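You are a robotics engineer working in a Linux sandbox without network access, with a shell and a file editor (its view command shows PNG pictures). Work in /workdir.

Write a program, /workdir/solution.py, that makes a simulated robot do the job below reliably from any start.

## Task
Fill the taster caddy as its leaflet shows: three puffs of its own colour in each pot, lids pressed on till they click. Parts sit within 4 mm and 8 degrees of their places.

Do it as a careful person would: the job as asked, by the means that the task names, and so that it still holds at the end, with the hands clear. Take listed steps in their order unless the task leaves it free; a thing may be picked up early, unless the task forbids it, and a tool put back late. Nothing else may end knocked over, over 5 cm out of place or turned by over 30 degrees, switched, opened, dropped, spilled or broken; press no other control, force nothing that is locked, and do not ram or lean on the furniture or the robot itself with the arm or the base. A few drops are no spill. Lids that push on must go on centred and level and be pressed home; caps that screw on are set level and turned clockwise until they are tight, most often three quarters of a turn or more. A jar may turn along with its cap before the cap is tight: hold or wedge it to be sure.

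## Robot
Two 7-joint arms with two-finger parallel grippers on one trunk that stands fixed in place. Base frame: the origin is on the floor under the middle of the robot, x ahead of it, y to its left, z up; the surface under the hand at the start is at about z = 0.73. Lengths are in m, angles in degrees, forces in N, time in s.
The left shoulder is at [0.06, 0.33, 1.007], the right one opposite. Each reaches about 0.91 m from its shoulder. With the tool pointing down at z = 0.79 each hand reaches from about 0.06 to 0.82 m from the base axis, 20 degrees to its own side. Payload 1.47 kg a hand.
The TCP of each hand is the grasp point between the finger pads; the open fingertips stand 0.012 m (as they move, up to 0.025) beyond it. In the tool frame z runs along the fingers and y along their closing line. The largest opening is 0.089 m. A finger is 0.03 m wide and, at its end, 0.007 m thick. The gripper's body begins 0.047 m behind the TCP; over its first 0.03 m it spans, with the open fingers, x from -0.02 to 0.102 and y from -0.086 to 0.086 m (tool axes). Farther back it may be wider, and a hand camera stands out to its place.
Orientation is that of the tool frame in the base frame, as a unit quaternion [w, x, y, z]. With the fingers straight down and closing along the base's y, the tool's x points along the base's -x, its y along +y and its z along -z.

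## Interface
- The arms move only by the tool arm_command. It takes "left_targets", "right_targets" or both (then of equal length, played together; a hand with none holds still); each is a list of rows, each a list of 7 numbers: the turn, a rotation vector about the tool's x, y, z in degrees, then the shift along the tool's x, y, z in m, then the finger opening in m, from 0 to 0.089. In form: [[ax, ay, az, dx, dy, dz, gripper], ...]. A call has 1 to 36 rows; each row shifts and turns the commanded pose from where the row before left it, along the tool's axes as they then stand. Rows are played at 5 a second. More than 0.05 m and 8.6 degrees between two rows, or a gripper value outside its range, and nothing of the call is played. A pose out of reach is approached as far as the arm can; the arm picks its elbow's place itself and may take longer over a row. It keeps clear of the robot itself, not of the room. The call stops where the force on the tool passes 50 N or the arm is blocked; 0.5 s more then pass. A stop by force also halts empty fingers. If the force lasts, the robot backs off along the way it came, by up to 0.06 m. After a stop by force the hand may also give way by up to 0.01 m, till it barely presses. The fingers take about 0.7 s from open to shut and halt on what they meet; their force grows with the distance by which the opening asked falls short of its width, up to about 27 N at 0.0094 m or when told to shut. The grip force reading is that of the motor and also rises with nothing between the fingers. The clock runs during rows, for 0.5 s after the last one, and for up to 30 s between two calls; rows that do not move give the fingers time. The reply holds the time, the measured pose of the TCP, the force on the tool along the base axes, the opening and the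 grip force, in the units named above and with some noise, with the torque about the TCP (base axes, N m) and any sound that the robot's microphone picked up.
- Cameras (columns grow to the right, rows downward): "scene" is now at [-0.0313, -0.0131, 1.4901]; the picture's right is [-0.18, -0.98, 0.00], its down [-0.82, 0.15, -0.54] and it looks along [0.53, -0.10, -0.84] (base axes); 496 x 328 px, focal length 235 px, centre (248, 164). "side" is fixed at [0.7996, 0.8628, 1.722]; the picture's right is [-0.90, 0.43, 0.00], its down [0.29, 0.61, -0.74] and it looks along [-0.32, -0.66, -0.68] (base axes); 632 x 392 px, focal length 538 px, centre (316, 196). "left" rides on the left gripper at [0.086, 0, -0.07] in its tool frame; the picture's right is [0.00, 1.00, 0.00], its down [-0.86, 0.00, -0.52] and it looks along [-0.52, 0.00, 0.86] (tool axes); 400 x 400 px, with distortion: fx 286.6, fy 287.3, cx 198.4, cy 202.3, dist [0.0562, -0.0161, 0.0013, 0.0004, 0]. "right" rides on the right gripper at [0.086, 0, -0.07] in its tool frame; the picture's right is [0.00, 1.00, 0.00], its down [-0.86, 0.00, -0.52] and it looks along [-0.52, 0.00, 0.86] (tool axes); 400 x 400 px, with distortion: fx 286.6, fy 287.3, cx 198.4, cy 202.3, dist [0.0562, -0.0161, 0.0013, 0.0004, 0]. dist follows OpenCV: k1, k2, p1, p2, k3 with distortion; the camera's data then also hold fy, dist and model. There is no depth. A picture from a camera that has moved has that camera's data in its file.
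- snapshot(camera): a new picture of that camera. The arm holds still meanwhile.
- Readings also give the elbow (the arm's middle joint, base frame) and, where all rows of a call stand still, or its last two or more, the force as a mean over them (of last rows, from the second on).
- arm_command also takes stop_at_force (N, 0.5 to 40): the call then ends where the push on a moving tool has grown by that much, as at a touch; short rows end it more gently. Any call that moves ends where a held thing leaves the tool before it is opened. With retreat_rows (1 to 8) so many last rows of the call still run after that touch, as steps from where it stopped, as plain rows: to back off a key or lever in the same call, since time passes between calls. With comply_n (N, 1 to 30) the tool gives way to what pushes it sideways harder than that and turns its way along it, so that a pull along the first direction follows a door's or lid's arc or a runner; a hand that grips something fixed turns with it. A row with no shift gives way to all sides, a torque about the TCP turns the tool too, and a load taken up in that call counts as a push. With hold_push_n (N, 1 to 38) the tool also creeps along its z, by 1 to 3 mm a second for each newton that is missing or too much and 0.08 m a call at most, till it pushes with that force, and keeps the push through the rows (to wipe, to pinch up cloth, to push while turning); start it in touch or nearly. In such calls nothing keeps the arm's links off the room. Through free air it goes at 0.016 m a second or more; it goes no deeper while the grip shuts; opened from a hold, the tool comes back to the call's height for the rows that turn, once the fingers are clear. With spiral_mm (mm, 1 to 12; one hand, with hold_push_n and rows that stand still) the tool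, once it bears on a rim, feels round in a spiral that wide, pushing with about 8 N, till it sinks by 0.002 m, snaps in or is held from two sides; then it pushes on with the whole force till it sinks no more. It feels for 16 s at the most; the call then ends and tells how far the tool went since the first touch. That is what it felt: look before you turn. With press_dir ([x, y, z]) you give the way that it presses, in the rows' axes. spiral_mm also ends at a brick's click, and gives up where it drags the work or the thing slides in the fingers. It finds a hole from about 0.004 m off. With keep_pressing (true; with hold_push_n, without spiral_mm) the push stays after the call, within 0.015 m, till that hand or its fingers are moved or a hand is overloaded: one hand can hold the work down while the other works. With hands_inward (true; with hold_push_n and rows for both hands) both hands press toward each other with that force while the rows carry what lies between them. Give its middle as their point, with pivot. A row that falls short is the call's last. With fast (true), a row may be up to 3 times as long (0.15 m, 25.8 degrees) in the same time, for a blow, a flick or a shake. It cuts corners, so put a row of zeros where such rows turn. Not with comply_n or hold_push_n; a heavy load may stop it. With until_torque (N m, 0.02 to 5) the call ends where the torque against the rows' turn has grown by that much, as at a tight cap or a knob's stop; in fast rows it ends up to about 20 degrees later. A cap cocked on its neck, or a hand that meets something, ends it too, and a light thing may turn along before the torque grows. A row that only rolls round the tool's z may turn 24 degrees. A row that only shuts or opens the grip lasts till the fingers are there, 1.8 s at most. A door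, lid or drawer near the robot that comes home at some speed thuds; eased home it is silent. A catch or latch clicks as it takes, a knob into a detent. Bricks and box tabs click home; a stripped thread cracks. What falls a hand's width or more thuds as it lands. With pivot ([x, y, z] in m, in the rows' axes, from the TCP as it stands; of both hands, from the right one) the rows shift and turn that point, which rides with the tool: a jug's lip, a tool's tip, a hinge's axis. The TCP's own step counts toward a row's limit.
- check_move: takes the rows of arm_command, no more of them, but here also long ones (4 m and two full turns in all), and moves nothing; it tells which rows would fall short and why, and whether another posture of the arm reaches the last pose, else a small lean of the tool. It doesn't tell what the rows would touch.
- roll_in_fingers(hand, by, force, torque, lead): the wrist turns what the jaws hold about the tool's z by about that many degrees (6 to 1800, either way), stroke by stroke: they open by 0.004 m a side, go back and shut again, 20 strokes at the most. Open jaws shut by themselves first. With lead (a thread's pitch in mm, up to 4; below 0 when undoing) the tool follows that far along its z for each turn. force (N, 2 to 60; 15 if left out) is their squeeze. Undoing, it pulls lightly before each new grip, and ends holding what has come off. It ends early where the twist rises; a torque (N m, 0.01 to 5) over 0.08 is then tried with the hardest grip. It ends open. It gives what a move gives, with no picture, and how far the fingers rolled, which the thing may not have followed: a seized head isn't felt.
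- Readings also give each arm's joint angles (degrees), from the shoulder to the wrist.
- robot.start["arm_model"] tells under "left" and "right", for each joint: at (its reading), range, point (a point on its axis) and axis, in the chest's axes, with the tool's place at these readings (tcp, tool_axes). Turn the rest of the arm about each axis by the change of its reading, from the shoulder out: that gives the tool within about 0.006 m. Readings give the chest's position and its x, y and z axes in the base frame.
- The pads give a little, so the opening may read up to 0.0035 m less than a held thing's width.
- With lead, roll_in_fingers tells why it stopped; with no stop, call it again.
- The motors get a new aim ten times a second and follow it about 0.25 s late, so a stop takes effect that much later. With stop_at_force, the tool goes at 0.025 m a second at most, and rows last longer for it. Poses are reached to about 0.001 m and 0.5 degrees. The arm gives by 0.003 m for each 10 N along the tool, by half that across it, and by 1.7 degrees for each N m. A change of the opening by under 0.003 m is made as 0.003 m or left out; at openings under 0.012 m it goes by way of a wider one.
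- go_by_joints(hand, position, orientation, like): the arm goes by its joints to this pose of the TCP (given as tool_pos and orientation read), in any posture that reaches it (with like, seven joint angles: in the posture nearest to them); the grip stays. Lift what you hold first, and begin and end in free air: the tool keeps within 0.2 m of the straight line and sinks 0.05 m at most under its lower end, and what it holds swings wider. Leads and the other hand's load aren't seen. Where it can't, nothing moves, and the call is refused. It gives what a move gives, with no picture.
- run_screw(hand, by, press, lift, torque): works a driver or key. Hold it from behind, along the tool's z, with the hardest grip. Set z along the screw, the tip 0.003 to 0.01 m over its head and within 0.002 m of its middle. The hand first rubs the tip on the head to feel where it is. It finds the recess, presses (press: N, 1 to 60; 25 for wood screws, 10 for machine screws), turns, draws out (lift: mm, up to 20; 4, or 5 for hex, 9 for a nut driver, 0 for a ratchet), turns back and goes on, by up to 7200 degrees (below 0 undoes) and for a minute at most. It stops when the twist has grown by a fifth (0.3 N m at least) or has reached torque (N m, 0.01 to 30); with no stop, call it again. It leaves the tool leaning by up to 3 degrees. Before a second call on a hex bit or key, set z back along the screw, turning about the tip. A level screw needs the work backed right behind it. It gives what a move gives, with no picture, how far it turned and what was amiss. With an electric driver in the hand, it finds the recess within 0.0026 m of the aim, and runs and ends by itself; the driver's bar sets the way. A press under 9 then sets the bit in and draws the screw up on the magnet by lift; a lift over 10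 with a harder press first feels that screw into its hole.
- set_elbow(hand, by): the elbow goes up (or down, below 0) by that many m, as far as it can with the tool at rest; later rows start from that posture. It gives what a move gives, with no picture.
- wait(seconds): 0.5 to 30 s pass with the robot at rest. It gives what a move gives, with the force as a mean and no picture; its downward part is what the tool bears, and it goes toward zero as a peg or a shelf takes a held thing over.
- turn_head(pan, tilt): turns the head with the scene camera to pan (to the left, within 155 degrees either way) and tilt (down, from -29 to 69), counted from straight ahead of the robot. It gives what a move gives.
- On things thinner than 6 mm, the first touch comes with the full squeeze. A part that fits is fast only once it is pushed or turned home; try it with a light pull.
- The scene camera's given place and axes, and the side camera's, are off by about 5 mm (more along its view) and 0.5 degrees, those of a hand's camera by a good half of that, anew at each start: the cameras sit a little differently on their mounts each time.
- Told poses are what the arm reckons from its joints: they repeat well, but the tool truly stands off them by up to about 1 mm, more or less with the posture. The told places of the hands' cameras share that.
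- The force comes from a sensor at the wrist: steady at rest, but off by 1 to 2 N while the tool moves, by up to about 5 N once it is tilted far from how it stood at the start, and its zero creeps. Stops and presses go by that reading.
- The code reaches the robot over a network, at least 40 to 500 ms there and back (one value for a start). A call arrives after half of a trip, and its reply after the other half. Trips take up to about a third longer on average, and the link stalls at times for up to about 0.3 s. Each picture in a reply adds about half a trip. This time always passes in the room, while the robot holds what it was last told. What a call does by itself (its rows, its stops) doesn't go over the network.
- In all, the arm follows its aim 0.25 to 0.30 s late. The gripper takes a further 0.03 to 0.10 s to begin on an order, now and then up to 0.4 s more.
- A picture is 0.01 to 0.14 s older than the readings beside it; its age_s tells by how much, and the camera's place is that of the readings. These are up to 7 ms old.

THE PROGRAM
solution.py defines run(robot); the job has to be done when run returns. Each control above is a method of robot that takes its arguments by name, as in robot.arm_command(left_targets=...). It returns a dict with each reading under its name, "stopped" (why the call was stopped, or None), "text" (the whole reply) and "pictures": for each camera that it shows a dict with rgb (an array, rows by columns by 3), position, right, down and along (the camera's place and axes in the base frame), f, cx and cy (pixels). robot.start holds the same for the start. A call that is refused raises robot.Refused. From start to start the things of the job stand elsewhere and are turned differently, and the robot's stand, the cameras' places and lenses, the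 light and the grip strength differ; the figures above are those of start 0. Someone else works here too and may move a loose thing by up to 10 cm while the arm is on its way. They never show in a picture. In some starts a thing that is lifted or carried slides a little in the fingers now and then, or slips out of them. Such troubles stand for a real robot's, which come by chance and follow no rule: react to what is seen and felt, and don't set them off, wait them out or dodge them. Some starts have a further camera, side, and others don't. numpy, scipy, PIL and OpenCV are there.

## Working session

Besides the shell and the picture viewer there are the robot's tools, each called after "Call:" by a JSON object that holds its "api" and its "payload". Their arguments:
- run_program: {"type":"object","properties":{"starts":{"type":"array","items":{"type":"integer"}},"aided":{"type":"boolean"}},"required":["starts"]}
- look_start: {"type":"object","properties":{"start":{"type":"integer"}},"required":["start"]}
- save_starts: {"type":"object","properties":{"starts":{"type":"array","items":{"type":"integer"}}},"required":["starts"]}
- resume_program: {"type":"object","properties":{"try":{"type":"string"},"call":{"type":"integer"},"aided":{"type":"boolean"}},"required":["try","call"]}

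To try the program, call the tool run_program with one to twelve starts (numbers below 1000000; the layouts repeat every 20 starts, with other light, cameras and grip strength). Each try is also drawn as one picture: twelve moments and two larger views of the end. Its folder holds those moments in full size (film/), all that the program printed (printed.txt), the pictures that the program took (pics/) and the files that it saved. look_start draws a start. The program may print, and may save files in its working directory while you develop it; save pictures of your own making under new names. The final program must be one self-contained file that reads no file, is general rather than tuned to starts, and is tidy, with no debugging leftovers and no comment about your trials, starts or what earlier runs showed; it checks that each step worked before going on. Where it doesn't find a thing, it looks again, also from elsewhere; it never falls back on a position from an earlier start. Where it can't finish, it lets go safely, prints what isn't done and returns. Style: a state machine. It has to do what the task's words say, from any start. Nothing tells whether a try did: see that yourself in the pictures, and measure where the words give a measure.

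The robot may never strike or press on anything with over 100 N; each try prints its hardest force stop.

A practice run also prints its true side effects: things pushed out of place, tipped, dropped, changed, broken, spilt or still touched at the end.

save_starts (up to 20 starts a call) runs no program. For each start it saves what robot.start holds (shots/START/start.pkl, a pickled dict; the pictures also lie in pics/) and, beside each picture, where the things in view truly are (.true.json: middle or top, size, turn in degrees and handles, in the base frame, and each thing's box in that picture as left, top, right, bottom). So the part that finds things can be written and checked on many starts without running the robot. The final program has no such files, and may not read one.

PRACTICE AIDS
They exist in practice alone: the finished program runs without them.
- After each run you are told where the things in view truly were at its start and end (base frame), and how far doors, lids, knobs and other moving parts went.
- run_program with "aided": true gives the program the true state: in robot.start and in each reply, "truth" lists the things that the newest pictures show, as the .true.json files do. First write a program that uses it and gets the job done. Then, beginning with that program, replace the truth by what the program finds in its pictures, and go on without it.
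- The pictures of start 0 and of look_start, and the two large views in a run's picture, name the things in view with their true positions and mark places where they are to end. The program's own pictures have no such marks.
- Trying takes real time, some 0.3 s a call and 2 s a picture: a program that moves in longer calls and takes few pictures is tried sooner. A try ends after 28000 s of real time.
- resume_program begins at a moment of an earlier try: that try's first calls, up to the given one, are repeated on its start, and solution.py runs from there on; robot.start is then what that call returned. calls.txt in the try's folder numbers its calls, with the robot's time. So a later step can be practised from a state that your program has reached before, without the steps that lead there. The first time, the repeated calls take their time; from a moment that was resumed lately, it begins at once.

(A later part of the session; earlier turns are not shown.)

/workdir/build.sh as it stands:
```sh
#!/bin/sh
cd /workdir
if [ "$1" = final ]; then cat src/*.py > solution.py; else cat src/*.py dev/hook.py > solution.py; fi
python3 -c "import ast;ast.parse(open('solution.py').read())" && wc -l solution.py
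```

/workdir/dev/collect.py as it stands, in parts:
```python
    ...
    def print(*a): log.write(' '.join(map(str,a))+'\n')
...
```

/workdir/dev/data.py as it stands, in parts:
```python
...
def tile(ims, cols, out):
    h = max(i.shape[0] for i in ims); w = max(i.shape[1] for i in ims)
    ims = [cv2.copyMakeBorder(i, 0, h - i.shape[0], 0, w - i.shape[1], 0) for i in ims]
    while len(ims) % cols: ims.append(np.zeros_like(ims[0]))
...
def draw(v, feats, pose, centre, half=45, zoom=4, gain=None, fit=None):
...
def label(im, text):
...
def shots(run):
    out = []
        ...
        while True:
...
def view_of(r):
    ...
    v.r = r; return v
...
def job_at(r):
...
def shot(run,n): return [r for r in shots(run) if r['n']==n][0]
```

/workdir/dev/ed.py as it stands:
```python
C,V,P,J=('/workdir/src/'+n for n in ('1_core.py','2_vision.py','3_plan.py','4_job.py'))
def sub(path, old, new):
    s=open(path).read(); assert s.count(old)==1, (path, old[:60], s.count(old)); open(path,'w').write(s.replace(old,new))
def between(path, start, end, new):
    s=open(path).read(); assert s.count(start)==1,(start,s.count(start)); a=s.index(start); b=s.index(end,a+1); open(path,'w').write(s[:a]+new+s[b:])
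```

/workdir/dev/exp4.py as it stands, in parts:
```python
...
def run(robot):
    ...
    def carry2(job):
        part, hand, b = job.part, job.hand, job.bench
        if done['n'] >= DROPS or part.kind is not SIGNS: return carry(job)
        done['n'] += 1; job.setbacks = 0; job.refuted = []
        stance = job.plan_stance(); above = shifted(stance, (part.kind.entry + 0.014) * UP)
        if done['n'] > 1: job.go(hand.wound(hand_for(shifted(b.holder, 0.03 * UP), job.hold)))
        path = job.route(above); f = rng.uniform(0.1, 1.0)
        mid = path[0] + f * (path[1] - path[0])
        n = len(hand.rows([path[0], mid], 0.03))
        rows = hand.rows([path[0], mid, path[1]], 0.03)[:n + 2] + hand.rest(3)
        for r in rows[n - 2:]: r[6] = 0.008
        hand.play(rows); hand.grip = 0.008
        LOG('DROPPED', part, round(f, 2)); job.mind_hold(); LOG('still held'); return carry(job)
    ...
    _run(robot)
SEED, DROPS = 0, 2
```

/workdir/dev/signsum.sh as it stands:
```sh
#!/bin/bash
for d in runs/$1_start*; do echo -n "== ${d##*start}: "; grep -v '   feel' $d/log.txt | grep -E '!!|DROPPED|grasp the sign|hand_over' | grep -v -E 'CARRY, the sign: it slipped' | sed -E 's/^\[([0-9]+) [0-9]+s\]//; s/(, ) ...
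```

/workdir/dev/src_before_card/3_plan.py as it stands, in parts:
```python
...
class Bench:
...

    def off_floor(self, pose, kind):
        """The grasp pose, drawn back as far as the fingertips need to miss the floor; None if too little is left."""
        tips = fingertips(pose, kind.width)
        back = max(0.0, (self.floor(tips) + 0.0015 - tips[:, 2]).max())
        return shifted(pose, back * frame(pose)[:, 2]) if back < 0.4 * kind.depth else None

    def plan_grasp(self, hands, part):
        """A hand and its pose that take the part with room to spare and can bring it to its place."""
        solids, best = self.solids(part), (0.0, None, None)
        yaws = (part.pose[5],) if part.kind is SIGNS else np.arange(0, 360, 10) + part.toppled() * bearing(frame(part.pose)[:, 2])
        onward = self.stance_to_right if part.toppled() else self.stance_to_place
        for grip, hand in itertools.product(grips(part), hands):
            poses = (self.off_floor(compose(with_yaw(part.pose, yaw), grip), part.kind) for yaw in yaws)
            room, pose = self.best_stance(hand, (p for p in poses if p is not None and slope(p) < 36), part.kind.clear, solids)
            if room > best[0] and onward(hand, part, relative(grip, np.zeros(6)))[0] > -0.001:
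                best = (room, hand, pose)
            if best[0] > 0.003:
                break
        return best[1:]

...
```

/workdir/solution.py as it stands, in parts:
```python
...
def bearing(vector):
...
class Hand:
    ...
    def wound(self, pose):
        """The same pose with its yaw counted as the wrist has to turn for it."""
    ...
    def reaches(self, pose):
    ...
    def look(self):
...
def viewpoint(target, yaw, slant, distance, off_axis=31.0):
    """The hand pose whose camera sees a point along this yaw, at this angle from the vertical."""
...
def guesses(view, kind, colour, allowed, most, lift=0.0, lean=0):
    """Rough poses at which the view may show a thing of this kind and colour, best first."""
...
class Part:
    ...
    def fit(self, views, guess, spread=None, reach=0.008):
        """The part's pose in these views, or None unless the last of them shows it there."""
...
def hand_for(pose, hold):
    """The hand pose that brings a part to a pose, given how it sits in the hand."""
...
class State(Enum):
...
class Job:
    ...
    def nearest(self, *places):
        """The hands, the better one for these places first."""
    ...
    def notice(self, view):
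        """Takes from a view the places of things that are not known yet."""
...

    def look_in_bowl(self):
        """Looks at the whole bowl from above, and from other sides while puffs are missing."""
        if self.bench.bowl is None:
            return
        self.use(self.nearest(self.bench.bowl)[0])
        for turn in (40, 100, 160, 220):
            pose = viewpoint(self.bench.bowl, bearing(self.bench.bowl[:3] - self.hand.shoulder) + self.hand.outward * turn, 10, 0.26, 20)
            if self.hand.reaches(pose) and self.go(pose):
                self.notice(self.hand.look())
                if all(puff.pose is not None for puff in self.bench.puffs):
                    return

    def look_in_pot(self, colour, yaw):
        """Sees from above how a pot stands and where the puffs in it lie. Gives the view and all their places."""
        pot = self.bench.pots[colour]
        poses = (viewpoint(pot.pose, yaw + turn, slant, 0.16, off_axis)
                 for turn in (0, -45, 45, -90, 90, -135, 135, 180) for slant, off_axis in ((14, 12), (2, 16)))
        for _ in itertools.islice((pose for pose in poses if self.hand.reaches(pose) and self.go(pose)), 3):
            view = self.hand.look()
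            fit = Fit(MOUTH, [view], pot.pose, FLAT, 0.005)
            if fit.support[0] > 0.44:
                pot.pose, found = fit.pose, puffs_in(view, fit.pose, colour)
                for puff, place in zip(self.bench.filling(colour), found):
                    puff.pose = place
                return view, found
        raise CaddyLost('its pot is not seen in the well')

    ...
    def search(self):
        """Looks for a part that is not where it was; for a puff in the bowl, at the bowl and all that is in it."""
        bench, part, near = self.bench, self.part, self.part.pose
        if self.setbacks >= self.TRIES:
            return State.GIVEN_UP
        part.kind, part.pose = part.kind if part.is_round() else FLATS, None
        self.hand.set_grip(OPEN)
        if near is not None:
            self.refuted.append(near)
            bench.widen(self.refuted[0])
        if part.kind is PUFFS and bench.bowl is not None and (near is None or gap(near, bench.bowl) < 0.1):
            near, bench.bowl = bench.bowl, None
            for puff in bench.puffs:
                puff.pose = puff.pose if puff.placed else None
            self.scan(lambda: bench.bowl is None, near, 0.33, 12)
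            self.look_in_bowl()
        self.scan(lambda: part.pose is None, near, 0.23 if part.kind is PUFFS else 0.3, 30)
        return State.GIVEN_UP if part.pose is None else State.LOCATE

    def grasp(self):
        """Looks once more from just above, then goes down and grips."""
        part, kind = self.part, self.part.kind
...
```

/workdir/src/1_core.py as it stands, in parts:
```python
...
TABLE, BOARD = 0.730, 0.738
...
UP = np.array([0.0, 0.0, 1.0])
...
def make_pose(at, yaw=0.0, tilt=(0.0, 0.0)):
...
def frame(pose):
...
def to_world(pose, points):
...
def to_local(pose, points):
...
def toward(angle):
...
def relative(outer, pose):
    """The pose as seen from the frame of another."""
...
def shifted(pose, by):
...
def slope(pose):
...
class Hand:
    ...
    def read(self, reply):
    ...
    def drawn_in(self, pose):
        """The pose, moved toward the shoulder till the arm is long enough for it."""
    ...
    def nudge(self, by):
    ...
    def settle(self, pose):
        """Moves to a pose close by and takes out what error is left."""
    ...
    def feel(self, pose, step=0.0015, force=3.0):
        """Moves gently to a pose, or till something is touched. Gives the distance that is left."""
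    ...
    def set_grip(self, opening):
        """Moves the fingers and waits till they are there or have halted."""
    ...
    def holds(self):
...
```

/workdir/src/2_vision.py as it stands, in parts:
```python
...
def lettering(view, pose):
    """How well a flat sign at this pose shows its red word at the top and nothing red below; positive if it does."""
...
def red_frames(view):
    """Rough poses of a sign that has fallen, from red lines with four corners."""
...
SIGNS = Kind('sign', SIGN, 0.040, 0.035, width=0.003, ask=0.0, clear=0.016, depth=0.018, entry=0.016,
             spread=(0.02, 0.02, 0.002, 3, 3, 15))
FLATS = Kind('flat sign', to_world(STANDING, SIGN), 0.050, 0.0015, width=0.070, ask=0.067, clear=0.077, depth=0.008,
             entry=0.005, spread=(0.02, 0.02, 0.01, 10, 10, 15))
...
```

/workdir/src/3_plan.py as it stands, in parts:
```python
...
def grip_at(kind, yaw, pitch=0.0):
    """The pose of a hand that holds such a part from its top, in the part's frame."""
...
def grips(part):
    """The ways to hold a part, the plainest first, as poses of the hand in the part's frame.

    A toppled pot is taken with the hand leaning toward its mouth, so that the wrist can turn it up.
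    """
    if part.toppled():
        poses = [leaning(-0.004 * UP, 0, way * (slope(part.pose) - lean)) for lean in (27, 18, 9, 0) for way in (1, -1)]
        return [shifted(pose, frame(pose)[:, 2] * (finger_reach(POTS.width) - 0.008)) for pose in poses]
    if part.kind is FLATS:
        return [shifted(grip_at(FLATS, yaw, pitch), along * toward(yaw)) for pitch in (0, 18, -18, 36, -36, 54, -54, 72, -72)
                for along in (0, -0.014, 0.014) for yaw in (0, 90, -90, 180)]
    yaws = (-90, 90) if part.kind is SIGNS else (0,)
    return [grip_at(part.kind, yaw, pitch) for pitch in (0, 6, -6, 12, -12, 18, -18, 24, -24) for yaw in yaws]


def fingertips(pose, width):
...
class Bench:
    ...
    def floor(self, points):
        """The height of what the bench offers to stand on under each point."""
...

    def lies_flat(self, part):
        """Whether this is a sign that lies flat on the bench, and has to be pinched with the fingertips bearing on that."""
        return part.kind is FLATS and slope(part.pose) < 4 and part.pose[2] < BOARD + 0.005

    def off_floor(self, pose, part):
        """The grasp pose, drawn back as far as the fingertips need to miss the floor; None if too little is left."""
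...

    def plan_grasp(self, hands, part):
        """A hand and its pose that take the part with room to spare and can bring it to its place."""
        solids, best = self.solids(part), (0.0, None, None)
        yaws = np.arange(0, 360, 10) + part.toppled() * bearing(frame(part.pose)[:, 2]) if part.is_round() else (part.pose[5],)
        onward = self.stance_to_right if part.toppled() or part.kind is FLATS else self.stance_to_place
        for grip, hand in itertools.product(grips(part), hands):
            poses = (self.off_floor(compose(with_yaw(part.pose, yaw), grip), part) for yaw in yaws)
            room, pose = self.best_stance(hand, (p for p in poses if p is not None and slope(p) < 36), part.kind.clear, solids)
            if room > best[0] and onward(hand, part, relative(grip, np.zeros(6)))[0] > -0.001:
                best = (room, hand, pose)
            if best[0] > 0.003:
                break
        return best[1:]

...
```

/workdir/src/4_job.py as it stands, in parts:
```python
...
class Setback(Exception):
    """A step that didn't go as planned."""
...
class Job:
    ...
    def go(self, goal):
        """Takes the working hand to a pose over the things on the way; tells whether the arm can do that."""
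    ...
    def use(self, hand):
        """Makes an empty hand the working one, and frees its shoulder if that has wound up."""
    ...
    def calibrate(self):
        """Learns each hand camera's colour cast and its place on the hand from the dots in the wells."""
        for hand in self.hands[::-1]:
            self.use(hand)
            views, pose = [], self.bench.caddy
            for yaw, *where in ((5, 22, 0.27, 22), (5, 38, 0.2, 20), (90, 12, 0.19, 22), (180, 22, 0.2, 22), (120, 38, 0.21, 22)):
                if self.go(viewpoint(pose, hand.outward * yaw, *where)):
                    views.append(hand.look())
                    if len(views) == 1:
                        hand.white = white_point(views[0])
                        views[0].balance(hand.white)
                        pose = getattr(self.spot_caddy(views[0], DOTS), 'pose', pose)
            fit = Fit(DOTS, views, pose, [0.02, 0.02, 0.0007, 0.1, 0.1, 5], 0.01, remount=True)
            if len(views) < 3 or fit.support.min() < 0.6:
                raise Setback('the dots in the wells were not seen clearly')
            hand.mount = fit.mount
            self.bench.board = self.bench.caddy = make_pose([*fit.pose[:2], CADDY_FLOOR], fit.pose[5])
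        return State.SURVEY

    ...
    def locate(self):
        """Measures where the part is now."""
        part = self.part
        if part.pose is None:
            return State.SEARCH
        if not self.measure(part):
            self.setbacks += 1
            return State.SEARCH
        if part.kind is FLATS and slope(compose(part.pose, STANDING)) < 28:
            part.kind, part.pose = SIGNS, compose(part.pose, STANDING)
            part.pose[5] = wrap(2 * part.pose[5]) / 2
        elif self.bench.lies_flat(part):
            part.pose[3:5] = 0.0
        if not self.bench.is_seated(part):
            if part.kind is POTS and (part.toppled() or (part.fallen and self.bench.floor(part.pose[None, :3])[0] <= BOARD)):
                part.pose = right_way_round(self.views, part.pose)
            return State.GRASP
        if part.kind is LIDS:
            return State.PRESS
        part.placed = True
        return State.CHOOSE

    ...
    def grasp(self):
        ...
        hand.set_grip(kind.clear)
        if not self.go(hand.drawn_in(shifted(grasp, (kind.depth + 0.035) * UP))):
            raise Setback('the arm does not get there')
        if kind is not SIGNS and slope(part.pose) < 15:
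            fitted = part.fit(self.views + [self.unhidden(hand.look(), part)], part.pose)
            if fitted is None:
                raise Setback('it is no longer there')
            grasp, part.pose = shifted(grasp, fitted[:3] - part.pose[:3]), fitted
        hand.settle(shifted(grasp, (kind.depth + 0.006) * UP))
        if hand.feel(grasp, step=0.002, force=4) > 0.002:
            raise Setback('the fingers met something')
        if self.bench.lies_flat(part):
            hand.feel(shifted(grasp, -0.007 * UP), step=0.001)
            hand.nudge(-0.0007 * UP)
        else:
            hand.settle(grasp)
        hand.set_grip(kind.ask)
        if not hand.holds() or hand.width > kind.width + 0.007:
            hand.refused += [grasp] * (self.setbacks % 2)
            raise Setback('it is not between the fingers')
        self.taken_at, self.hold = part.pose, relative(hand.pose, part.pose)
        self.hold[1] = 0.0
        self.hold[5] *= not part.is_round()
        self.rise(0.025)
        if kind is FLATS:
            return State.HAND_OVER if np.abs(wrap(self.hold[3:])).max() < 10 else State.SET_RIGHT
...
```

View /tmp/v/m.png

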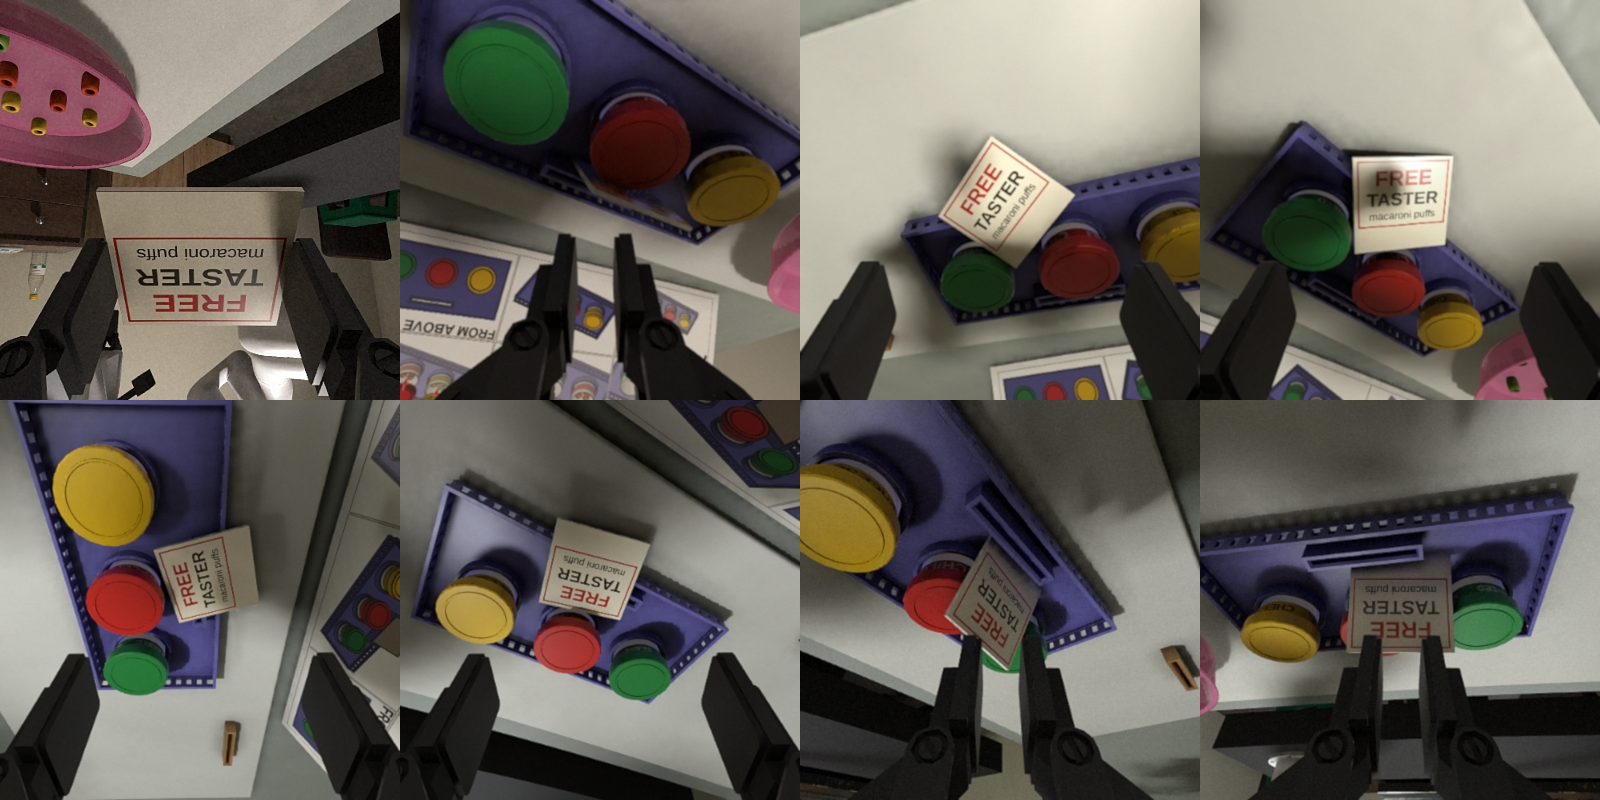

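```bash
cd /workdir; cat > /tmp/e.py <<'EOF'
exec(open('dev/ed.py').read())
between(P, "    def lies_flat(self, part):", "    def plan_grasp", '''    def off_floor(self, pose, kind):
        """The grasp pose, drawn back as far as the fingertips need to miss the floor; None if too little is left."""
        tips = fingertips(pose, kind.width)
        back = max(0.0, (self.floor(tips) + 0.0015 - tips[:, 2]).max())
        return shifted(pose, back * frame(pose)[:, 2]) if back < 0.4 * kind.depth else None

''')
sub(P, "grip), part) for yaw in yaws)", "grip), part.kind) for yaw in yaws)")
between(P, "    if part.kind is FLATS:\n        return [shifted(grip_at(FLATS", "    yaws = (-90, 90) if part.kind is SIGNS else (0,)\n    return [grip_at", """    if part.kind is FLATS:
        ways = [(pitch, 0.0) for pitch in (0, 18, -18, 36, -36, 54, -54, 72, -72)] + [(0, FLATS.depth)]
        return [shifted(grip_at(FLATS, yaw, pitch), along * toward(yaw) + higher * UP) for pitch, higher in ways
                for along in (0, -0.012, 0.012, -0.024, 0.024) for yaw in (0, 90, -90, 180)]
""")
sub(P, """so that the wrist can turn it up.
""", """so that the wrist can turn it up.
    A fallen sign is taken by two edges; where there is no room under it, the fingertips stop at its face.
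""")
sub(J, "        elif self.bench.lies_flat(part):\n", "        elif part.kind is FLATS and slope(part.pose) < 4 and part.pose[2] < BOARD + 0.005:\n")
between(J, "        hand.settle(shifted(grasp, (kind.depth + 0.006) * UP))", "        hand.set_grip(kind.ask)\n        if not hand.holds()", """        hand.settle(shifted(grasp, (kind.depth + 0.006) * upward))
        if hand.feel(grasp, step=0.002, force=4) > 0.002:
            raise Setback('the fingers met something')
        if kind is FLATS and to_local(part.pose, fingertips(grasp, kind.width))[:, 2].min() > 0:
            hand.feel(shifted(grasp, -0.009 * upward), step=0.001)
            hand.nudge(-0.0007 * upward)
        else:
            hand.settle(grasp)
""")
sub(J, """        self.use(hand)
        hand.set_grip(kind.clear)
        if not self.go(hand.drawn_in(shifted(grasp, (kind.depth + 0.035) * UP))):
""", """        self.use(hand)
        hand.set_grip(kind.clear)
        across = frame(grasp)[:, 1]
        upward = UP - across[2] * across
        if not self.go(hand.drawn_in(shifted(grasp, (kind.depth + 0.035) * upward))):
""")
EOF
python3 /tmp/e.py && ./build.sh; sed -n '50,90p' dev/data.py; cat > /tmp/t.py <<'EOF'
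exec(open('dev/data.py').read())
import time
for r,n in (('030_start48',89),('030_start49',92)):
    s=shot(r,n); j=job_at(s); p=j.bench.sign; p.kind=FLATS
    j.bench.holder=make_pose(to_world(j.bench.caddy,[0.098,-0.25,0.03]))
    t=time.time(); h,g=j.bench.plan_grasp(j.hands,p); print(r,p.pose.round(3), h and h.side, None if g is None else relative(p.pose,g).round(3), round(time.time()-t,1))
ims=[]
for s in shots('030_start15')[78:]:
    v=view_of(s); t=[a for a in s['truth'] if a['name']=='taster sign']
    if not t: continue
    c=np.array(t[0]['centre']); d=v.at-c
    if d[0]>0.03:
        fr=[f for f in red_frames(v) if np.linalg.norm(f[:3]-c)<0.05]
        print(s['n'], d.round(2), len(fr), [round(lettering(v,f),2) for f in fr])
        ims.append(label(draw(v,[],None,c,50,3),str(s['n'])))
tile(ims[:10],5,'/tmp/v/m.png')
EOF
python3 /tmp/t.py
```

```text
1733 solution.py
    with open(f'/workdir/runs/{run}/shots.pkl', 'rb') as f:
        while True:
            try: out.append(pickle.load(f))
            except EOFError: return out
def view_of(r):
    v = View(r['pictures'][r['cam']], r['mount'], r['white']) if r['cam'] != 'scene' else View(r['pictures']['scene'])
    if r['cam'] != 'scene': v = v.without([to_world(r['pose'], piece) for side in (1, -1) for piece in finger_parts(r['width'], side)])
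    v.r = r; return v
def show(run, ns, cols=4, out='/tmp/v/m.png', scale=1):
    S = {r['n']: r for r in shots(run)}
    tile([label(cv2.resize(S[n]['pictures'][S[n]['cam']]['rgb'][::-1, ::-1], None, fx=scale, fy=scale, interpolation=cv2.INTER_AREA if scale < 1 else cv2.INTER_CUBIC).copy(), f"{n} {S[n]['state']}") for n in ns], cols, out)
class FakeRobot:
    start={'chest position':[0,0,1.007]}
    for s in ('left','right'): start.update({s+'_orientation':[0,0,1,0],s+'_tool_pos':[.4,.3 if s=='left' else -.3,1],s+'_joint angles':[0,0,0,0,0,0,-150],s+'_wrist_force':[0,0,0],s+'_gripper_width':.02,s+'_finger_force':0})
def job_at(r):
    j=Job(FakeRobot); b=j.bench; b.board=b.caddy=r['caddy']; b.bowl=r['bowl']
    for p,(pose,placed) in zip(b.parts,r['poses']): p.pose,p.placed=pose,placed
    b.holder=b.sign.pose if not b.sign.placed else None
    j.part=b.parts[r['part']] if r['part'] is not None else None
    j.hand=j.hands[r['side']=='left']; j.hand.pose=r['pose']; j.hand.width=r['width']; j.hold=r['hold']
    return j
def shot(run,n): return [r for r in shots(run) if r['n']==n][0]
030_start48 [   0.42    -0.021    0.756   -1.038  -18.625 -138.836] left [  0.024  -0.      0.021  -0.     -0.    180.   ] 0.3
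030_start49 [ 0.531 -0.03   0.777  0.     0.     0.169] right [ 0.     0.     0.012 -0.     0.     0.   ] 0.0
101 [ 0.06 -0.16  0.2 ] 0 []
```

View /tmp/v/m.png

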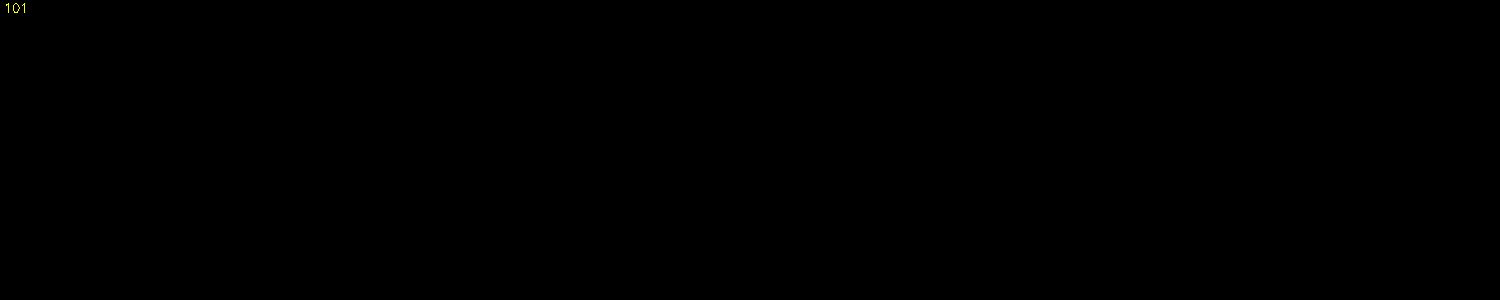

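```bash
cd /workdir; cat > /tmp/e.py <<'EOF'
exec(open('dev/ed.py').read())
between(J, "    def look_in_bowl(self):", "    def look_in_pot", '''    def look_over(self, missing, place):
        """Looks at a place from above, and from other sides while something is missing."""
        if place is None:
            return
        self.use(self.nearest(place)[0])
        for turn in (40, 100, 160, 220):
            pose = viewpoint(place, bearing(place[:3] - self.hand.shoulder) + self.hand.outward * turn, 10, 0.26, 20)
            if self.hand.reaches(pose) and self.go(pose):
                self.notice(self.hand.look())
                if not missing():
                    return

    def look_in_bowl(self):
        self.look_over(lambda: any(puff.pose is None for puff in self.bench.puffs), self.bench.bowl)

''')
sub(J, """ else 0.3, 30)
        return State.GIVEN_UP if part.pose is None else State.LOCATE
""", """ else 0.3, 30)
        if part.pose is None:
            self.look_over(lambda: part.pose is None, bench.caddy)
        return State.GIVEN_UP if part.pose is None else State.LOCATE
""")
EOF
python3 /tmp/e.py && ./build.sh; cat > /tmp/t.py <<'EOF'
exec(open('dev/data.py').read())
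import time
for r,n in (('030_start49',92),):
    s=shot(r,n); j=job_at(s); p=j.bench.sign; p.kind=FLATS; p.pose=red=[f for f in guesses(view_of(s),FLATS,'red',lambda c:np.ones(len(c),bool),1)][0]; p.pose=p.fit([view_of(shot(r,91)),view_of(s)],p.pose)
    j.bench.holder=make_pose(to_world(j.bench.caddy,[0.098,-0.25,0.03]))
    t=time.time(); h,g=j.bench.plan_grasp(j.hands,p); print(r,p.pose.round(3), h and h.side, None if g is None else relative(p.pose,g).round(3), round(time.time()-t,1))
EOF
python3 /tmp/t.py; python3 - <<'EOF'
s=open('/workdir/dev/exp4.py').read()
s=s.replace("f = rng.uniform(0.1, 1.0)","f = rng.uniform(0.4, 1.0)").replace("        if done['n'] > 1: job.go(hand.wound(hand_for(shifted(b.holder, 0.03 * UP), job.hold)))\n",
"        if done['n'] > 1: job.go(shifted(above, [0.02, -0.16, 0.0])); f0 = 0\n")
s=s.replace("SEED, DROPS = 0, 2","SEED, DROPS = 5, 3")
open('/workdir/dev/exp4.py','w').write(s)
EOF
cat dev/exp4.py >> solution.py
```

```text
1738 solution.py
030_start49 [   0.541   -0.018    0.759    0.611    4.076 -166.787] right [-0.    0.    0.02  0.   -0.    0.  ] 0.3
```

Call:
{"api": "run_program", "payload": {"starts": [20,21,24,26,28,30,35,39], "aided": true}}

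```text
start 20: the program ran to its end; ended at 943 s after 642 calls; force stops 0; side effects: none; picture: runs/031_start20/film.png
truly, at the start (base frame, m): cheese pot middle [0.376, -0.424, 0.753], turned 148.0 degrees; cheese puff middle [0.44, 0.357, 0.75], turned 48.0 degrees; cheese puff middle [0.399, 0.305, 0.75], turned -173.0 degrees; cheese puff middle [0.467, 0.319, 0.75], turned 59.0 degrees; chilli pot middle [0.591, -0.352, 0.756], turned 142.0 degrees; chilli puff middle [0.431, 0.292, 0.75], turned 155.0 degrees; chilli puff middle [0.414, 0.247, 0.75], turned 119.0 degrees; chilli puff middle [0.472, 0.275, 0.75], turned -62.0 degrees; seaweed pot middle [0.383, -0.345, 0.756], turned -90.0 degrees; seaweed puff middle [0.501, 0.344, 0.75], turned 173.0 degrees; seaweed puff middle [0.521, 0.285, 0.75], turned 153.0 degrees; seaweed puff middle [0.48, 0.233, 0.75], turned -161.0 degrees; taster sign middle [0.574, -0.23, 0.773], turned -90.0 degrees; yellow pot lid middle [0.31, -0.02, 0.743], turned -166.0 degrees; red pot lid middle [0.473, -0.192, 0.743], turned 165.0 degrees; green pot lid middle [0.466, -0.354, 0.743], turned -45.0 degrees
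truly, at the end (base frame, m): cheese pot middle [0.476, 0.095, 0.76], turned -144.0 degrees; cheese puff middle [0.44, 0.357, 0.75], turned 48.0 degrees; cheese puff middle [0.399, 0.305, 0.75], turned -173.0 degrees; cheese puff middle [0.467, 0.319, 0.75], turned 59.0 degrees; chilli pot middle [0.476, 0.019, 0.76], turned 173.0 degrees; chilli puff middle [0.431, 0.292, 0.75], turned 155.0 degrees; chilli puff middle [0.414, 0.247, 0.75], turned 119.0 degrees; chilli puff middle [0.472, 0.275, 0.75], turned -62.0 degrees; seaweed pot middle [0.475, -0.056, 0.76], turned -60.0 degrees; seaweed puff middle [0.501, 0.344, 0.75], turned 173.0 degrees; seaweed puff middle [0.522, 0.285, 0.75], turned 153.0 degrees; seaweed puff middle [0.48, 0.233, 0.75], turned -161.0 degrees; taster sign middle [0.535, 0.019, 0.777], turned -90.0 degrees; yellow pot lid middle [0.476, 0.095, 0.775], turned 175.0 degrees; red pot lid middle [0.476, 0.019, 0.775], turned 177.0 degrees; green pot lid middle [0.475, -0.056, 0.775], turned -17.0 degrees
16 of 16

start 21: the program ran to its end; ended at 1029 s after 608 calls; force stops 0; side effects: none; picture: runs/031_start21/film.png
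truly, at the start (base frame, m): cheese pot middle [0.451, -0.245, 0.756], turned -147.0 degrees; cheese puff middle [0.59, 0.257, 0.75], turned 48.0 degrees; cheese puff middle [0.549, 0.205, 0.75], turned -173.0 degrees; cheese puff middle [0.617, 0.219, 0.75], turned 59.0 degrees; chilli pot middle [0.454, -0.445, 0.756], turned -28.0 degrees; chilli puff middle [0.581, 0.192, 0.75], turned 155.0 degrees; chilli puff middle [0.564, 0.147, 0.75], turned 119.0 degrees; chilli puff middle [0.622, 0.175, 0.75], turned -62.0 degrees; seaweed pot middle [0.553, -0.465, 0.756], turned 142.0 degrees; seaweed puff middle [0.651, 0.244, 0.75], turned 173.0 degrees; seaweed puff middle [0.671, 0.184, 0.75], turned 153.0 degrees; seaweed puff middle [0.63, 0.133, 0.75], turned -161.0 degrees; taster sign middle [0.724, -0.33, 0.773], turned -90.0 degrees; yellow pot lid middle [0.66, -0.291, 0.743], turned 50.0 degrees; red pot lid middle [0.781, -0.418, 0.742], turned -7.0 degrees; green pot lid middle [0.633, -0.445, 0.743], turned -90.0 degrees
truly, at the end (base frame, m): cheese pot middle [0.628, -0.003, 0.76], turned -125.0 degrees; cheese puff middle [0.59, 0.257, 0.75], turned 48.0 degrees; cheese puff middle [0.549, 0.205, 0.75], turned -173.0 degrees; cheese puff middle [0.617, 0.219, 0.75], turned 59.0 degrees; chilli pot middle [0.628, -0.08, 0.76], turned 12.0 degrees; chilli puff middle [0.581, 0.192, 0.75], turned 155.0 degrees; chilli puff middle [0.564, 0.147, 0.75], turned 119.0 degrees; chilli puff middle [0.622, 0.175, 0.75], turned -62.0 degrees; seaweed pot middle [0.626, -0.156, 0.76], turned 174.0 degrees; seaweed puff middle [0.651, 0.244, 0.75], turned 173.0 degrees; seaweed puff middle [0.672, 0.185, 0.75], turned 153.0 degrees; seaweed puff middle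 [0.63, 0.133, 0.75], turned -161.0 degrees; taster sign middle [0.685, -0.079, 0.777], turned 90.0 degrees; yellow pot lid middle [0.628, -0.003, 0.775], turned 51.0 degrees; red pot lid middle [0.628, -0.08, 0.775], turned 124.0 degrees; green pot lid middle [0.626, -0.156, 0.775], turned -60.0 degrees
16 of 16

start 24: the program ran to its end; ended at 785 s after 569 calls; force stops 0; side effects: none; picture: runs/031_start24/film.png
truly, at the start (base frame, m): cheese pot middle [0.392, -0.036, 0.756], turned 36.0 degrees; cheese puff middle [0.49, 0.407, 0.75], turned 48.0 degrees; cheese puff middle [0.449, 0.355, 0.75], turned -173.0 degrees; cheese puff middle [0.517, 0.369, 0.75], turned 59.0 degrees; chilli pot middle [0.403, -0.129, 0.756], turned -60.0 degrees; chilli puff middle [0.481, 0.342, 0.75], turned 155.0 degrees; chilli puff middle [0.464, 0.297, 0.75], turned 119.0 degrees; chilli puff middle [0.522, 0.325, 0.75], turned -62.0 degrees; seaweed pot middle [0.444, -0.31, 0.756], turned -73.0 degrees; seaweed puff middle [0.551, 0.394, 0.75], turned 173.0 degrees; seaweed puff middle [0.572, 0.335, 0.75], turned 153.0 degrees; seaweed puff middle [0.53, 0.283, 0.75], turned -161.0 degrees; taster sign middle [0.624, -0.18, 0.773], turned -90.0 degrees; yellow pot lid middle [0.649, -0.303, 0.743], turned 146.0 degrees; red pot lid middle [0.533, -0.205, 0.743], turned -90.0 degrees; green pot lid middle [0.533, -0.295, 0.743], turned -90.0 degrees
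truly, at the end (base frame, m): cheese pot middle [0.528, 0.144, 0.76], turned 67.0 degrees; cheese puff middle [0.49, 0.407, 0.75], turned 48.0 degrees; cheese puff middle [0.449, 0.355, 0.75], turned -173.0 degrees; cheese puff middle [0.517, 0.369, 0.75], turned 59.0 degrees; chilli pot middle [0.526, 0.069, 0.76], turned -60.0 degrees; chilli puff middle [0.481, 0.342, 0.75], turned 155.0 degrees; chilli puff middle [0.464, 0.297, 0.75], turned 119.0 degrees; chilli puff middle [0.522, 0.325, 0.75], turned -62.0 degrees; seaweed pot middle [0.526, -0.007, 0.76], turned -55.0 degrees; seaweed puff middle [0.551, 0.394, 0.75], turned 173.0 degrees; seaweed puff middle [0.572, 0.335, 0.75], turned 153.0 degrees; seaweed puff middle [0.53, 0.283, 0.75], turned -161.0 degrees; taster sign middle [0.58, 0.069, 0.777], turned 90.0 degrees; yellow pot lid middle [0.528, 0.144, 0.775], turned -124.0 degrees; red pot lid middle [0.526, 0.069, 0.775], turned -90.0 degrees; green pot lid middle [0.526, -0.007, 0.775], turned -60.0 degrees
16 of 16

start 26: the program ran to its end; ended at 801 s after 577 calls; force stops 0; side effects: none; picture: runs/031_start26/film.png
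truly, at the start (base frame, m): cheese pot middle [0.296, -0.063, 0.756], turned 46.0 degrees; cheese puff middle [0.39, 0.457, 0.75], turned 48.0 degrees; cheese puff middle [0.349, 0.405, 0.75], turned -173.0 degrees; cheese puff middle [0.417, 0.419, 0.75], turned 59.0 degrees; chilli pot middle [0.549, -0.028, 0.756], turned 142.0 degrees; chilli puff middle [0.381, 0.392, 0.75], turned 155.0 degrees; chilli puff middle [0.364, 0.347, 0.75], turned 119.0 degrees; chilli puff middle [0.422, 0.375, 0.75], turned -62.0 degrees; seaweed pot middle [0.303, -0.162, 0.756], turned 14.0 degrees; seaweed puff middle [0.451, 0.444, 0.75], turned 173.0 degrees; seaweed puff middle [0.472, 0.385, 0.75], turned 153.0 degrees; seaweed puff middle [0.43, 0.333, 0.75], turned -161.0 degrees; taster sign middle [0.524, -0.13, 0.773], turned -90.0 degrees; yellow pot lid middle [0.241, -0.248, 0.743], turned 54.0 degrees; red pot lid middle [0.421, -0.054, 0.743], turned -179.0 degrees; green pot lid middle [0.433, -0.245, 0.743], turned -90.0 degrees
truly, at the end (base frame, m): cheese pot middle [0.427, 0.196, 0.76], turned 85.0 degrees; cheese puff middle [0.39, 0.457, 0.75], turned 48.0 degrees; cheese puff middle [0.349, 0.405, 0.75], turned -173.0 degrees; cheese puff middle [0.417, 0.419, 0.75], turned 59.0 degrees; chilli pot middle [0.426, 0.12, 0.76], turned 151.0 degrees; chilli puff middle [0.381, 0.392, 0.75], turned 155.0 degrees; chilli puff middle [0.364, 0.347, 0.75], turned 119.0 degrees; chilli puff middle [0.422, 0.375, 0.75], turned -62.0 degrees; seaweed pot middle [0.428, 0.044, 0.76], turned 19.0 degrees; seaweed puff middle [0.451, 0.444, 0.75], turned 173.0 degrees; seaweed puff middle [0.472, 0.385, 0.75], turned 153.0 degrees; seaweed puff middle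 [0.43, 0.333, 0.75], turned -161.0 degrees; taster sign middle [0.416, -0.089, 0.739], turned 61.0 degrees; yellow pot lid middle [0.427, 0.196, 0.775], turned 102.0 degrees; red pot lid middle [0.426, 0.12, 0.775], turned 161.0 degrees; green pot lid middle [0.428, 0.044, 0.775], turned -70.0 degrees
15 of 16

start 28: the program ran to its end; ended at 738 s after 568 calls; force stops 0; side effects: none; picture: runs/031_start28/film.png
truly, at the start (base frame, m): cheese pot middle [0.32, 0.093, 0.756], turned -2.0 degrees; cheese puff middle [0.44, 0.357, 0.75], turned 48.0 degrees; cheese puff middle [0.399, 0.305, 0.75], turned -173.0 degrees; cheese puff middle [0.467, 0.319, 0.75], turned 59.0 degrees; chilli pot middle [0.636, -0.292, 0.753], turned 165.0 degrees; chilli puff middle [0.431, 0.292, 0.75], turned 155.0 degrees; chilli puff middle [0.414, 0.247, 0.75], turned 119.0 degrees; chilli puff middle [0.472, 0.275, 0.75], turned -62.0 degrees; seaweed pot middle [0.349, -0.369, 0.756], turned -145.0 degrees; seaweed puff middle [0.501, 0.344, 0.75], turned 173.0 degrees; seaweed puff middle [0.521, 0.285, 0.75], turned 153.0 degrees; seaweed puff middle [0.48, 0.233, 0.75], turned -161.0 degrees; taster sign middle [0.574, -0.23, 0.773], turned -90.0 degrees; yellow pot lid middle [0.313, 0.002, 0.743], turned 59.0 degrees; red pot lid middle [0.47, -0.221, 0.743], turned 165.0 degrees; green pot lid middle [0.483, -0.345, 0.743], turned -90.0 degrees
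truly, at the end (base frame, m): cheese pot middle [0.476, 0.095, 0.76], turned 7.0 degrees; cheese puff middle [0.44, 0.357, 0.75], turned 48.0 degrees; cheese puff middle [0.399, 0.305, 0.75], turned -173.0 degrees; cheese puff middle [0.467, 0.319, 0.75], turned 59.0 degrees; chilli pot middle [0.476, 0.02, 0.76], turned -164.0 degrees; chilli puff middle [0.431, 0.292, 0.75], turned 155.0 degrees; chilli puff middle [0.414, 0.247, 0.75], turned 119.0 degrees; chilli puff middle [0.472, 0.275, 0.75], turned -62.0 degrees; seaweed pot middle [0.476, -0.055, 0.76], turned -105.0 degrees; seaweed puff middle [0.501, 0.344, 0.75], turned 173.0 degrees; seaweed puff middle [0.522, 0.285, 0.75], turned 153.0 degrees; seaweed puff middle [0.48, 0.233, 0.75], turned -161.0 degrees; taster sign middle [0.533, 0.021, 0.777], turned -90.0 degrees; yellow pot lid middle [0.476, 0.095, 0.775], turned 40.0 degrees; red pot lid middle [0.476, 0.02, 0.775], turned -175.0 degrees; green pot lid middle [0.476, -0.055, 0.775], turned -61.0 degrees
16 of 16

start 30: the program ran to its end; ended at 805 s after 591 calls; force stops 0; side effects: none; picture: runs/031_start30/film.png
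truly, at the start (base frame, m): cheese pot middle [0.402, -0.065, 0.756], turned -56.0 degrees; cheese puff middle [0.49, 0.407, 0.75], turned 48.0 degrees; cheese puff middle [0.449, 0.355, 0.75], turned -173.0 degrees; cheese puff middle [0.517, 0.369, 0.75], turned 59.0 degrees; chilli pot middle [0.44, -0.172, 0.756], turned 143.0 degrees; chilli puff middle [0.481, 0.342, 0.75], turned 155.0 degrees; chilli puff middle [0.464, 0.297, 0.75], turned 119.0 degrees; chilli puff middle [0.522, 0.325, 0.75], turned -62.0 degrees; seaweed pot middle [0.433, -0.295, 0.756], turned -90.0 degrees; seaweed puff middle [0.551, 0.394, 0.75], turned 173.0 degrees; seaweed puff middle [0.572, 0.335, 0.75], turned 153.0 degrees; seaweed puff middle [0.53, 0.283, 0.75], turned -161.0 degrees; taster sign middle [0.624, -0.18, 0.773], turned -90.0 degrees; yellow pot lid middle [0.622, -0.269, 0.743], turned -85.0 degrees; red pot lid middle [0.354, -0.332, 0.743], turned 86.0 degrees; green pot lid middle [0.524, -0.288, 0.743], turned -36.0 degrees
truly, at the end (base frame, m): cheese pot middle [0.526, 0.146, 0.76], turned -25.0 degrees; cheese puff middle [0.49, 0.407, 0.75], turned 48.0 degrees; cheese puff middle [0.449, 0.355, 0.75], turned -173.0 degrees; cheese puff middle [0.517, 0.369, 0.75], turned 59.0 degrees; chilli pot middle [0.526, 0.07, 0.76], turned 154.0 degrees; chilli puff middle [0.481, 0.342, 0.75], turned 155.0 degrees; chilli puff middle [0.464, 0.297, 0.75], turned 119.0 degrees; chilli puff middle [0.522, 0.325, 0.75], turned -62.0 degrees; seaweed pot middle [0.526, -0.006, 0.76], turned -70.0 degrees; seaweed puff middle [0.551, 0.394, 0.75], turned 173.0 degrees; seaweed puff middle [0.572, 0.335, 0.75], turned 153.0 degrees; seaweed puff middle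 [0.53, 0.283, 0.75], turned -161.0 degrees; taster sign middle [0.584, 0.071, 0.777], turned -90.0 degrees; yellow pot lid middle [0.526, 0.146, 0.775], turned 135.0 degrees; red pot lid middle [0.526, 0.07, 0.775], turned 116.0 degrees; green pot lid middle [0.526, -0.006, 0.775], turned -17.0 degrees
16 of 16

start 35: the program ran to its end; ended at 769 s after 574 calls; force stops 0; side effects: none; picture: runs/031_start35/film.png
truly, at the start (base frame, m): cheese pot middle [0.35, -0.09, 0.756], turned 177.0 degrees; cheese puff middle [0.49, 0.257, 0.75], turned 48.0 degrees; cheese puff middle [0.449, 0.205, 0.75], turned -173.0 degrees; cheese puff middle [0.517, 0.219, 0.75], turned 59.0 degrees; chilli pot middle [0.605, -0.425, 0.756], turned 94.0 degrees; chilli puff middle [0.481, 0.192, 0.75], turned 155.0 degrees; chilli puff middle [0.464, 0.147, 0.75], turned 119.0 degrees; chilli puff middle [0.522, 0.175, 0.75], turned -62.0 degrees; seaweed pot middle [0.401, -0.467, 0.756], turned -64.0 degrees; seaweed puff middle [0.551, 0.244, 0.75], turned 173.0 degrees; seaweed puff middle [0.571, 0.185, 0.75], turned 153.0 degrees; seaweed puff middle [0.53, 0.133, 0.75], turned -161.0 degrees; taster sign middle [0.624, -0.33, 0.773], turned -90.0 degrees; yellow pot lid middle [0.368, -0.32, 0.743], turned 144.0 degrees; red pot lid middle [0.42, -0.193, 0.743], turned -178.0 degrees; green pot lid middle [0.508, -0.469, 0.743], turned 97.0 degrees
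truly, at the end (base frame, m): cheese pot middle [0.527, -0.002, 0.76], turned -162.0 degrees; cheese puff middle [0.49, 0.257, 0.75], turned 48.0 degrees; cheese puff middle [0.449, 0.205, 0.75], turned -173.0 degrees; cheese puff middle [0.517, 0.219, 0.75], turned 59.0 degrees; chilli pot middle [0.527, -0.079, 0.76], turned 136.0 degrees; chilli puff middle [0.481, 0.192, 0.75], turned 155.0 degrees; chilli puff middle [0.464, 0.147, 0.75], turned 119.0 degrees; chilli puff middle [0.522, 0.175, 0.75], turned -62.0 degrees; seaweed pot middle [0.525, -0.154, 0.76], turned -23.0 degrees; seaweed puff middle [0.551, 0.244, 0.75], turned 173.0 degrees; seaweed puff middle [0.572, 0.185, 0.75], turned 153.0 degrees; seaweed puff middle [0.53, 0.133, 0.75], turned -161.0 degrees; taster sign middle [0.585, -0.078, 0.777], turned -90.0 degrees; yellow pot lid middle [0.527, -0.002, 0.775], turned 173.0 degrees; red pot lid middle [0.527, -0.079, 0.775], turned -176.0 degrees; green pot lid middle [0.525, -0.154, 0.775], turned 137.0 degrees
16 of 16

start 39: the program ran to its end; ended at 800 s after 586 calls; force stops 0; side effects: none; picture: runs/031_start39/film.png
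truly, at the start (base frame, m): cheese pot middle [0.443, -0.021, 0.756], turned -56.0 degrees; cheese puff middle [0.54, 0.257, 0.75], turned 48.0 degrees; cheese puff middle [0.499, 0.205, 0.75], turned -173.0 degrees; cheese puff middle [0.567, 0.219, 0.75], turned 59.0 degrees; chilli pot middle [0.568, -0.25, 0.756], turned 172.0 degrees; chilli puff middle [0.531, 0.192, 0.75], turned 155.0 degrees; chilli puff middle [0.514, 0.147, 0.75], turned 119.0 degrees; chilli puff middle [0.572, 0.175, 0.75], turned -62.0 degrees; seaweed pot middle [0.483, -0.445, 0.756], turned -90.0 degrees; seaweed puff middle [0.601, 0.244, 0.75], turned 173.0 degrees; seaweed puff middle [0.621, 0.185, 0.75], turned 153.0 degrees; seaweed puff middle [0.58, 0.133, 0.75], turned -161.0 degrees; taster sign middle [0.674, -0.33, 0.773], turned -90.0 degrees; yellow pot lid middle [0.39, -0.287, 0.743], turned 94.0 degrees; red pot lid middle [0.729, -0.36, 0.742], turned -38.0 degrees; green pot lid middle [0.475, -0.364, 0.743], turned -43.0 degrees
truly, at the end (base frame, m): cheese pot middle [0.578, -0.003, 0.76], turned -43.0 degrees; cheese puff middle [0.54, 0.257, 0.75], turned 48.0 degrees; cheese puff middle [0.499, 0.205, 0.75], turned -173.0 degrees; cheese puff middle [0.567, 0.219, 0.75], turned 59.0 degrees; chilli pot middle [0.576, -0.08, 0.76], turned -168.0 degrees; chilli puff middle [0.531, 0.192, 0.75], turned 155.0 degrees; chilli puff middle [0.514, 0.147, 0.75], turned 119.0 degrees; chilli puff middle [0.572, 0.175, 0.75], turned -62.0 degrees; seaweed pot middle [0.576, -0.155, 0.76], turned -50.0 degrees; seaweed puff middle [0.601, 0.244, 0.75], turned 173.0 degrees; seaweed puff middle [0.622, 0.185, 0.75], turned 153.0 degrees; seaweed puff middle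 [0.58, 0.133, 0.75], turned -161.0 degrees; taster sign middle [0.631, -0.151, 0.775], turned -94.0 degrees; yellow pot lid middle [0.578, -0.003, 0.775], turned 106.0 degrees; red pot lid middle [0.576, -0.08, 0.775], turned -58.0 degrees; green pot lid middle [0.576, -0.155, 0.775], turned -23.0 degrees
15 of 16
```

```bash
cd /workdir; dev/signsum.sh 031; for s in 26 39; do echo == $s; grep -v -E 'recover' runs/031_start$s/log.txt | tail -14 | cut -c1-170; done
```

```text
== 20: CARRY;D;SET_RIGHT;HAND_OVER;ok;D;SET_RIGHT;HAND_OVER;ok;D;SET_RIGHT;2  GRASP: it is no longer there;HAND_OVER;ok;The caddy is filled.;
== 21: CARRY;D;SET_RIGHT;HAND_OVER;ok;D;HAND_OVER;HAND_OVER: it is not seen in the finger;HAND_OVER;ok;D;SET_RIGHT;GRASP: it is no longer there;HAND_OVER;ok;The caddy is filled.;
== 24: CARRY, the green pot: slip;CARRY;D;SET_RIGHT;HAND_OVER;ok;D;SET_RIGHT;HAND_OVER;ok;D;CARRY;The caddy is filled.;
== 26: CALIBRATE, the caddy: the dots in the w;GRASP, the yellow lid: the fingers met;CARRY;D;HAND_OVER;HAND_OVER: slip;SET_RIGHT;6  GRASP: it is no longer there;Not in place:;
== 28: CARRY;D;SET_RIGHT;HAND_OVER;ok;D;SET_RIGHT;HAND_OVER;ok;D;CARRY;The caddy is filled.;
== 30: CARRY;D;SET_RIGHT;HAND_OVER;ok;D;SET_RIGHT;HAND_OVER;HAND_OVER: slip;HAND_OVER;ok;D;CARRY;The caddy is filled.;
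== 35: CARRY;D;HAND_OVER;HAND_OVER: slip;HAND_OVER;ok;D;HAND_OVER;ok;D;SET_RIGHT;HAND_OVER;ok;The caddy is filled.;
== 39: CARRY;D;SET_RIGHT;HAND_OVER;ok;D;SET_RIGHT;HAND_OVER;ok;D;Not in place:;
== 26
[495 695s] locate the sign -> GRASP #79 at [ 0.4167 -0.0885  0.7386] err [ 0.7  0.5 -0.4] tilt 0/90
[499 701s] !! GRASP, the sign: it is no longer there
[510 715s] locate the sign -> GRASP #83 at [ 0.4166 -0.0886  0.7386] err [ 0.6  0.4 -0.4] tilt 0/90
[514 720s] !! GRASP, the sign: it is no longer there
[525 733s] locate the sign -> GRASP #87 at [ 0.4165 -0.0886  0.7386] err [ 0.5  0.4 -0.4] tilt 0/90
[529 738s] !! GRASP, the sign: it is no longer there
[540 751s] locate the sign -> GRASP #91 at [ 0.4167 -0.0886  0.7384] err [ 0.7  0.4 -0.6] tilt 0/90
[544 756s] !! GRASP, the sign: it is no longer there
[555 770s] locate the sign -> GRASP #95 at [ 0.4168 -0.0885  0.7389] err [ 0.8  0.5 -0.1] tilt 0/90
[559 775s] !! GRASP, the sign: it is no longer there
[570 788s] locate the sign -> GRASP #99 at [ 0.4168 -0.0886  0.7388] err [ 0.8  0.4 -0.2] tilt 0/90
[574 793s] !! GRASP, the sign: it is no longer there
[577 801s] !! Not in place: the sign
[577 801s] end 100 pictures
== 39
[449 609s]    feel [-0.   0.5  0.2] f [ 0.  -0.2 -0.5]
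[450 612s]    feel [ 0.7 -1.   4.2] f [ 0.  -0.2 -0.3]
[454 617s] grasp the sign -> HAND_OVER #67  left hand [-0.  0. 30.] w 0.0699 hold [ -0.1   0.  -17.6] [-0.1  0.6  0.2]
[457 625s]    inhand [-0.5  0.   0.4] [0.  0.1]
[460 633s]    feel [-1.   0.4  0.2] f [0.1 0.  0. ]
[469 649s] hand_over the sign -> CARRY #68  right hand [ 37. -26. -35.] w 0.0029 hold [  0.    0.  -41.7] [-0.  0. 90.]
[472 656s] DROPPED the sign 0.77
[472 656s] !! CARRY, the sign: it slipped out of the fingers
[474 659s] check the sign -> LOCATE #68 at [ 0.6321 -0.0799  0.7771] err [ 188.1  -69.9 -130.9] tilt 0/45
[478 664s]    MOVED taster sign [0.444, -0.01, 0.908] -> [0.631, -0.151, 0.775] tilt 22
[478 664s] locate the sign -> SEARCH #69 at [ 0.6321 -0.0799  0.7771] err [ 1.1 71.1  2.1] tilt 0/22
[585 795s] search the sign -> GIVEN_UP #102 
[586 800s] !! Not in place: the sign
[586 800s] end 102 pictures
```

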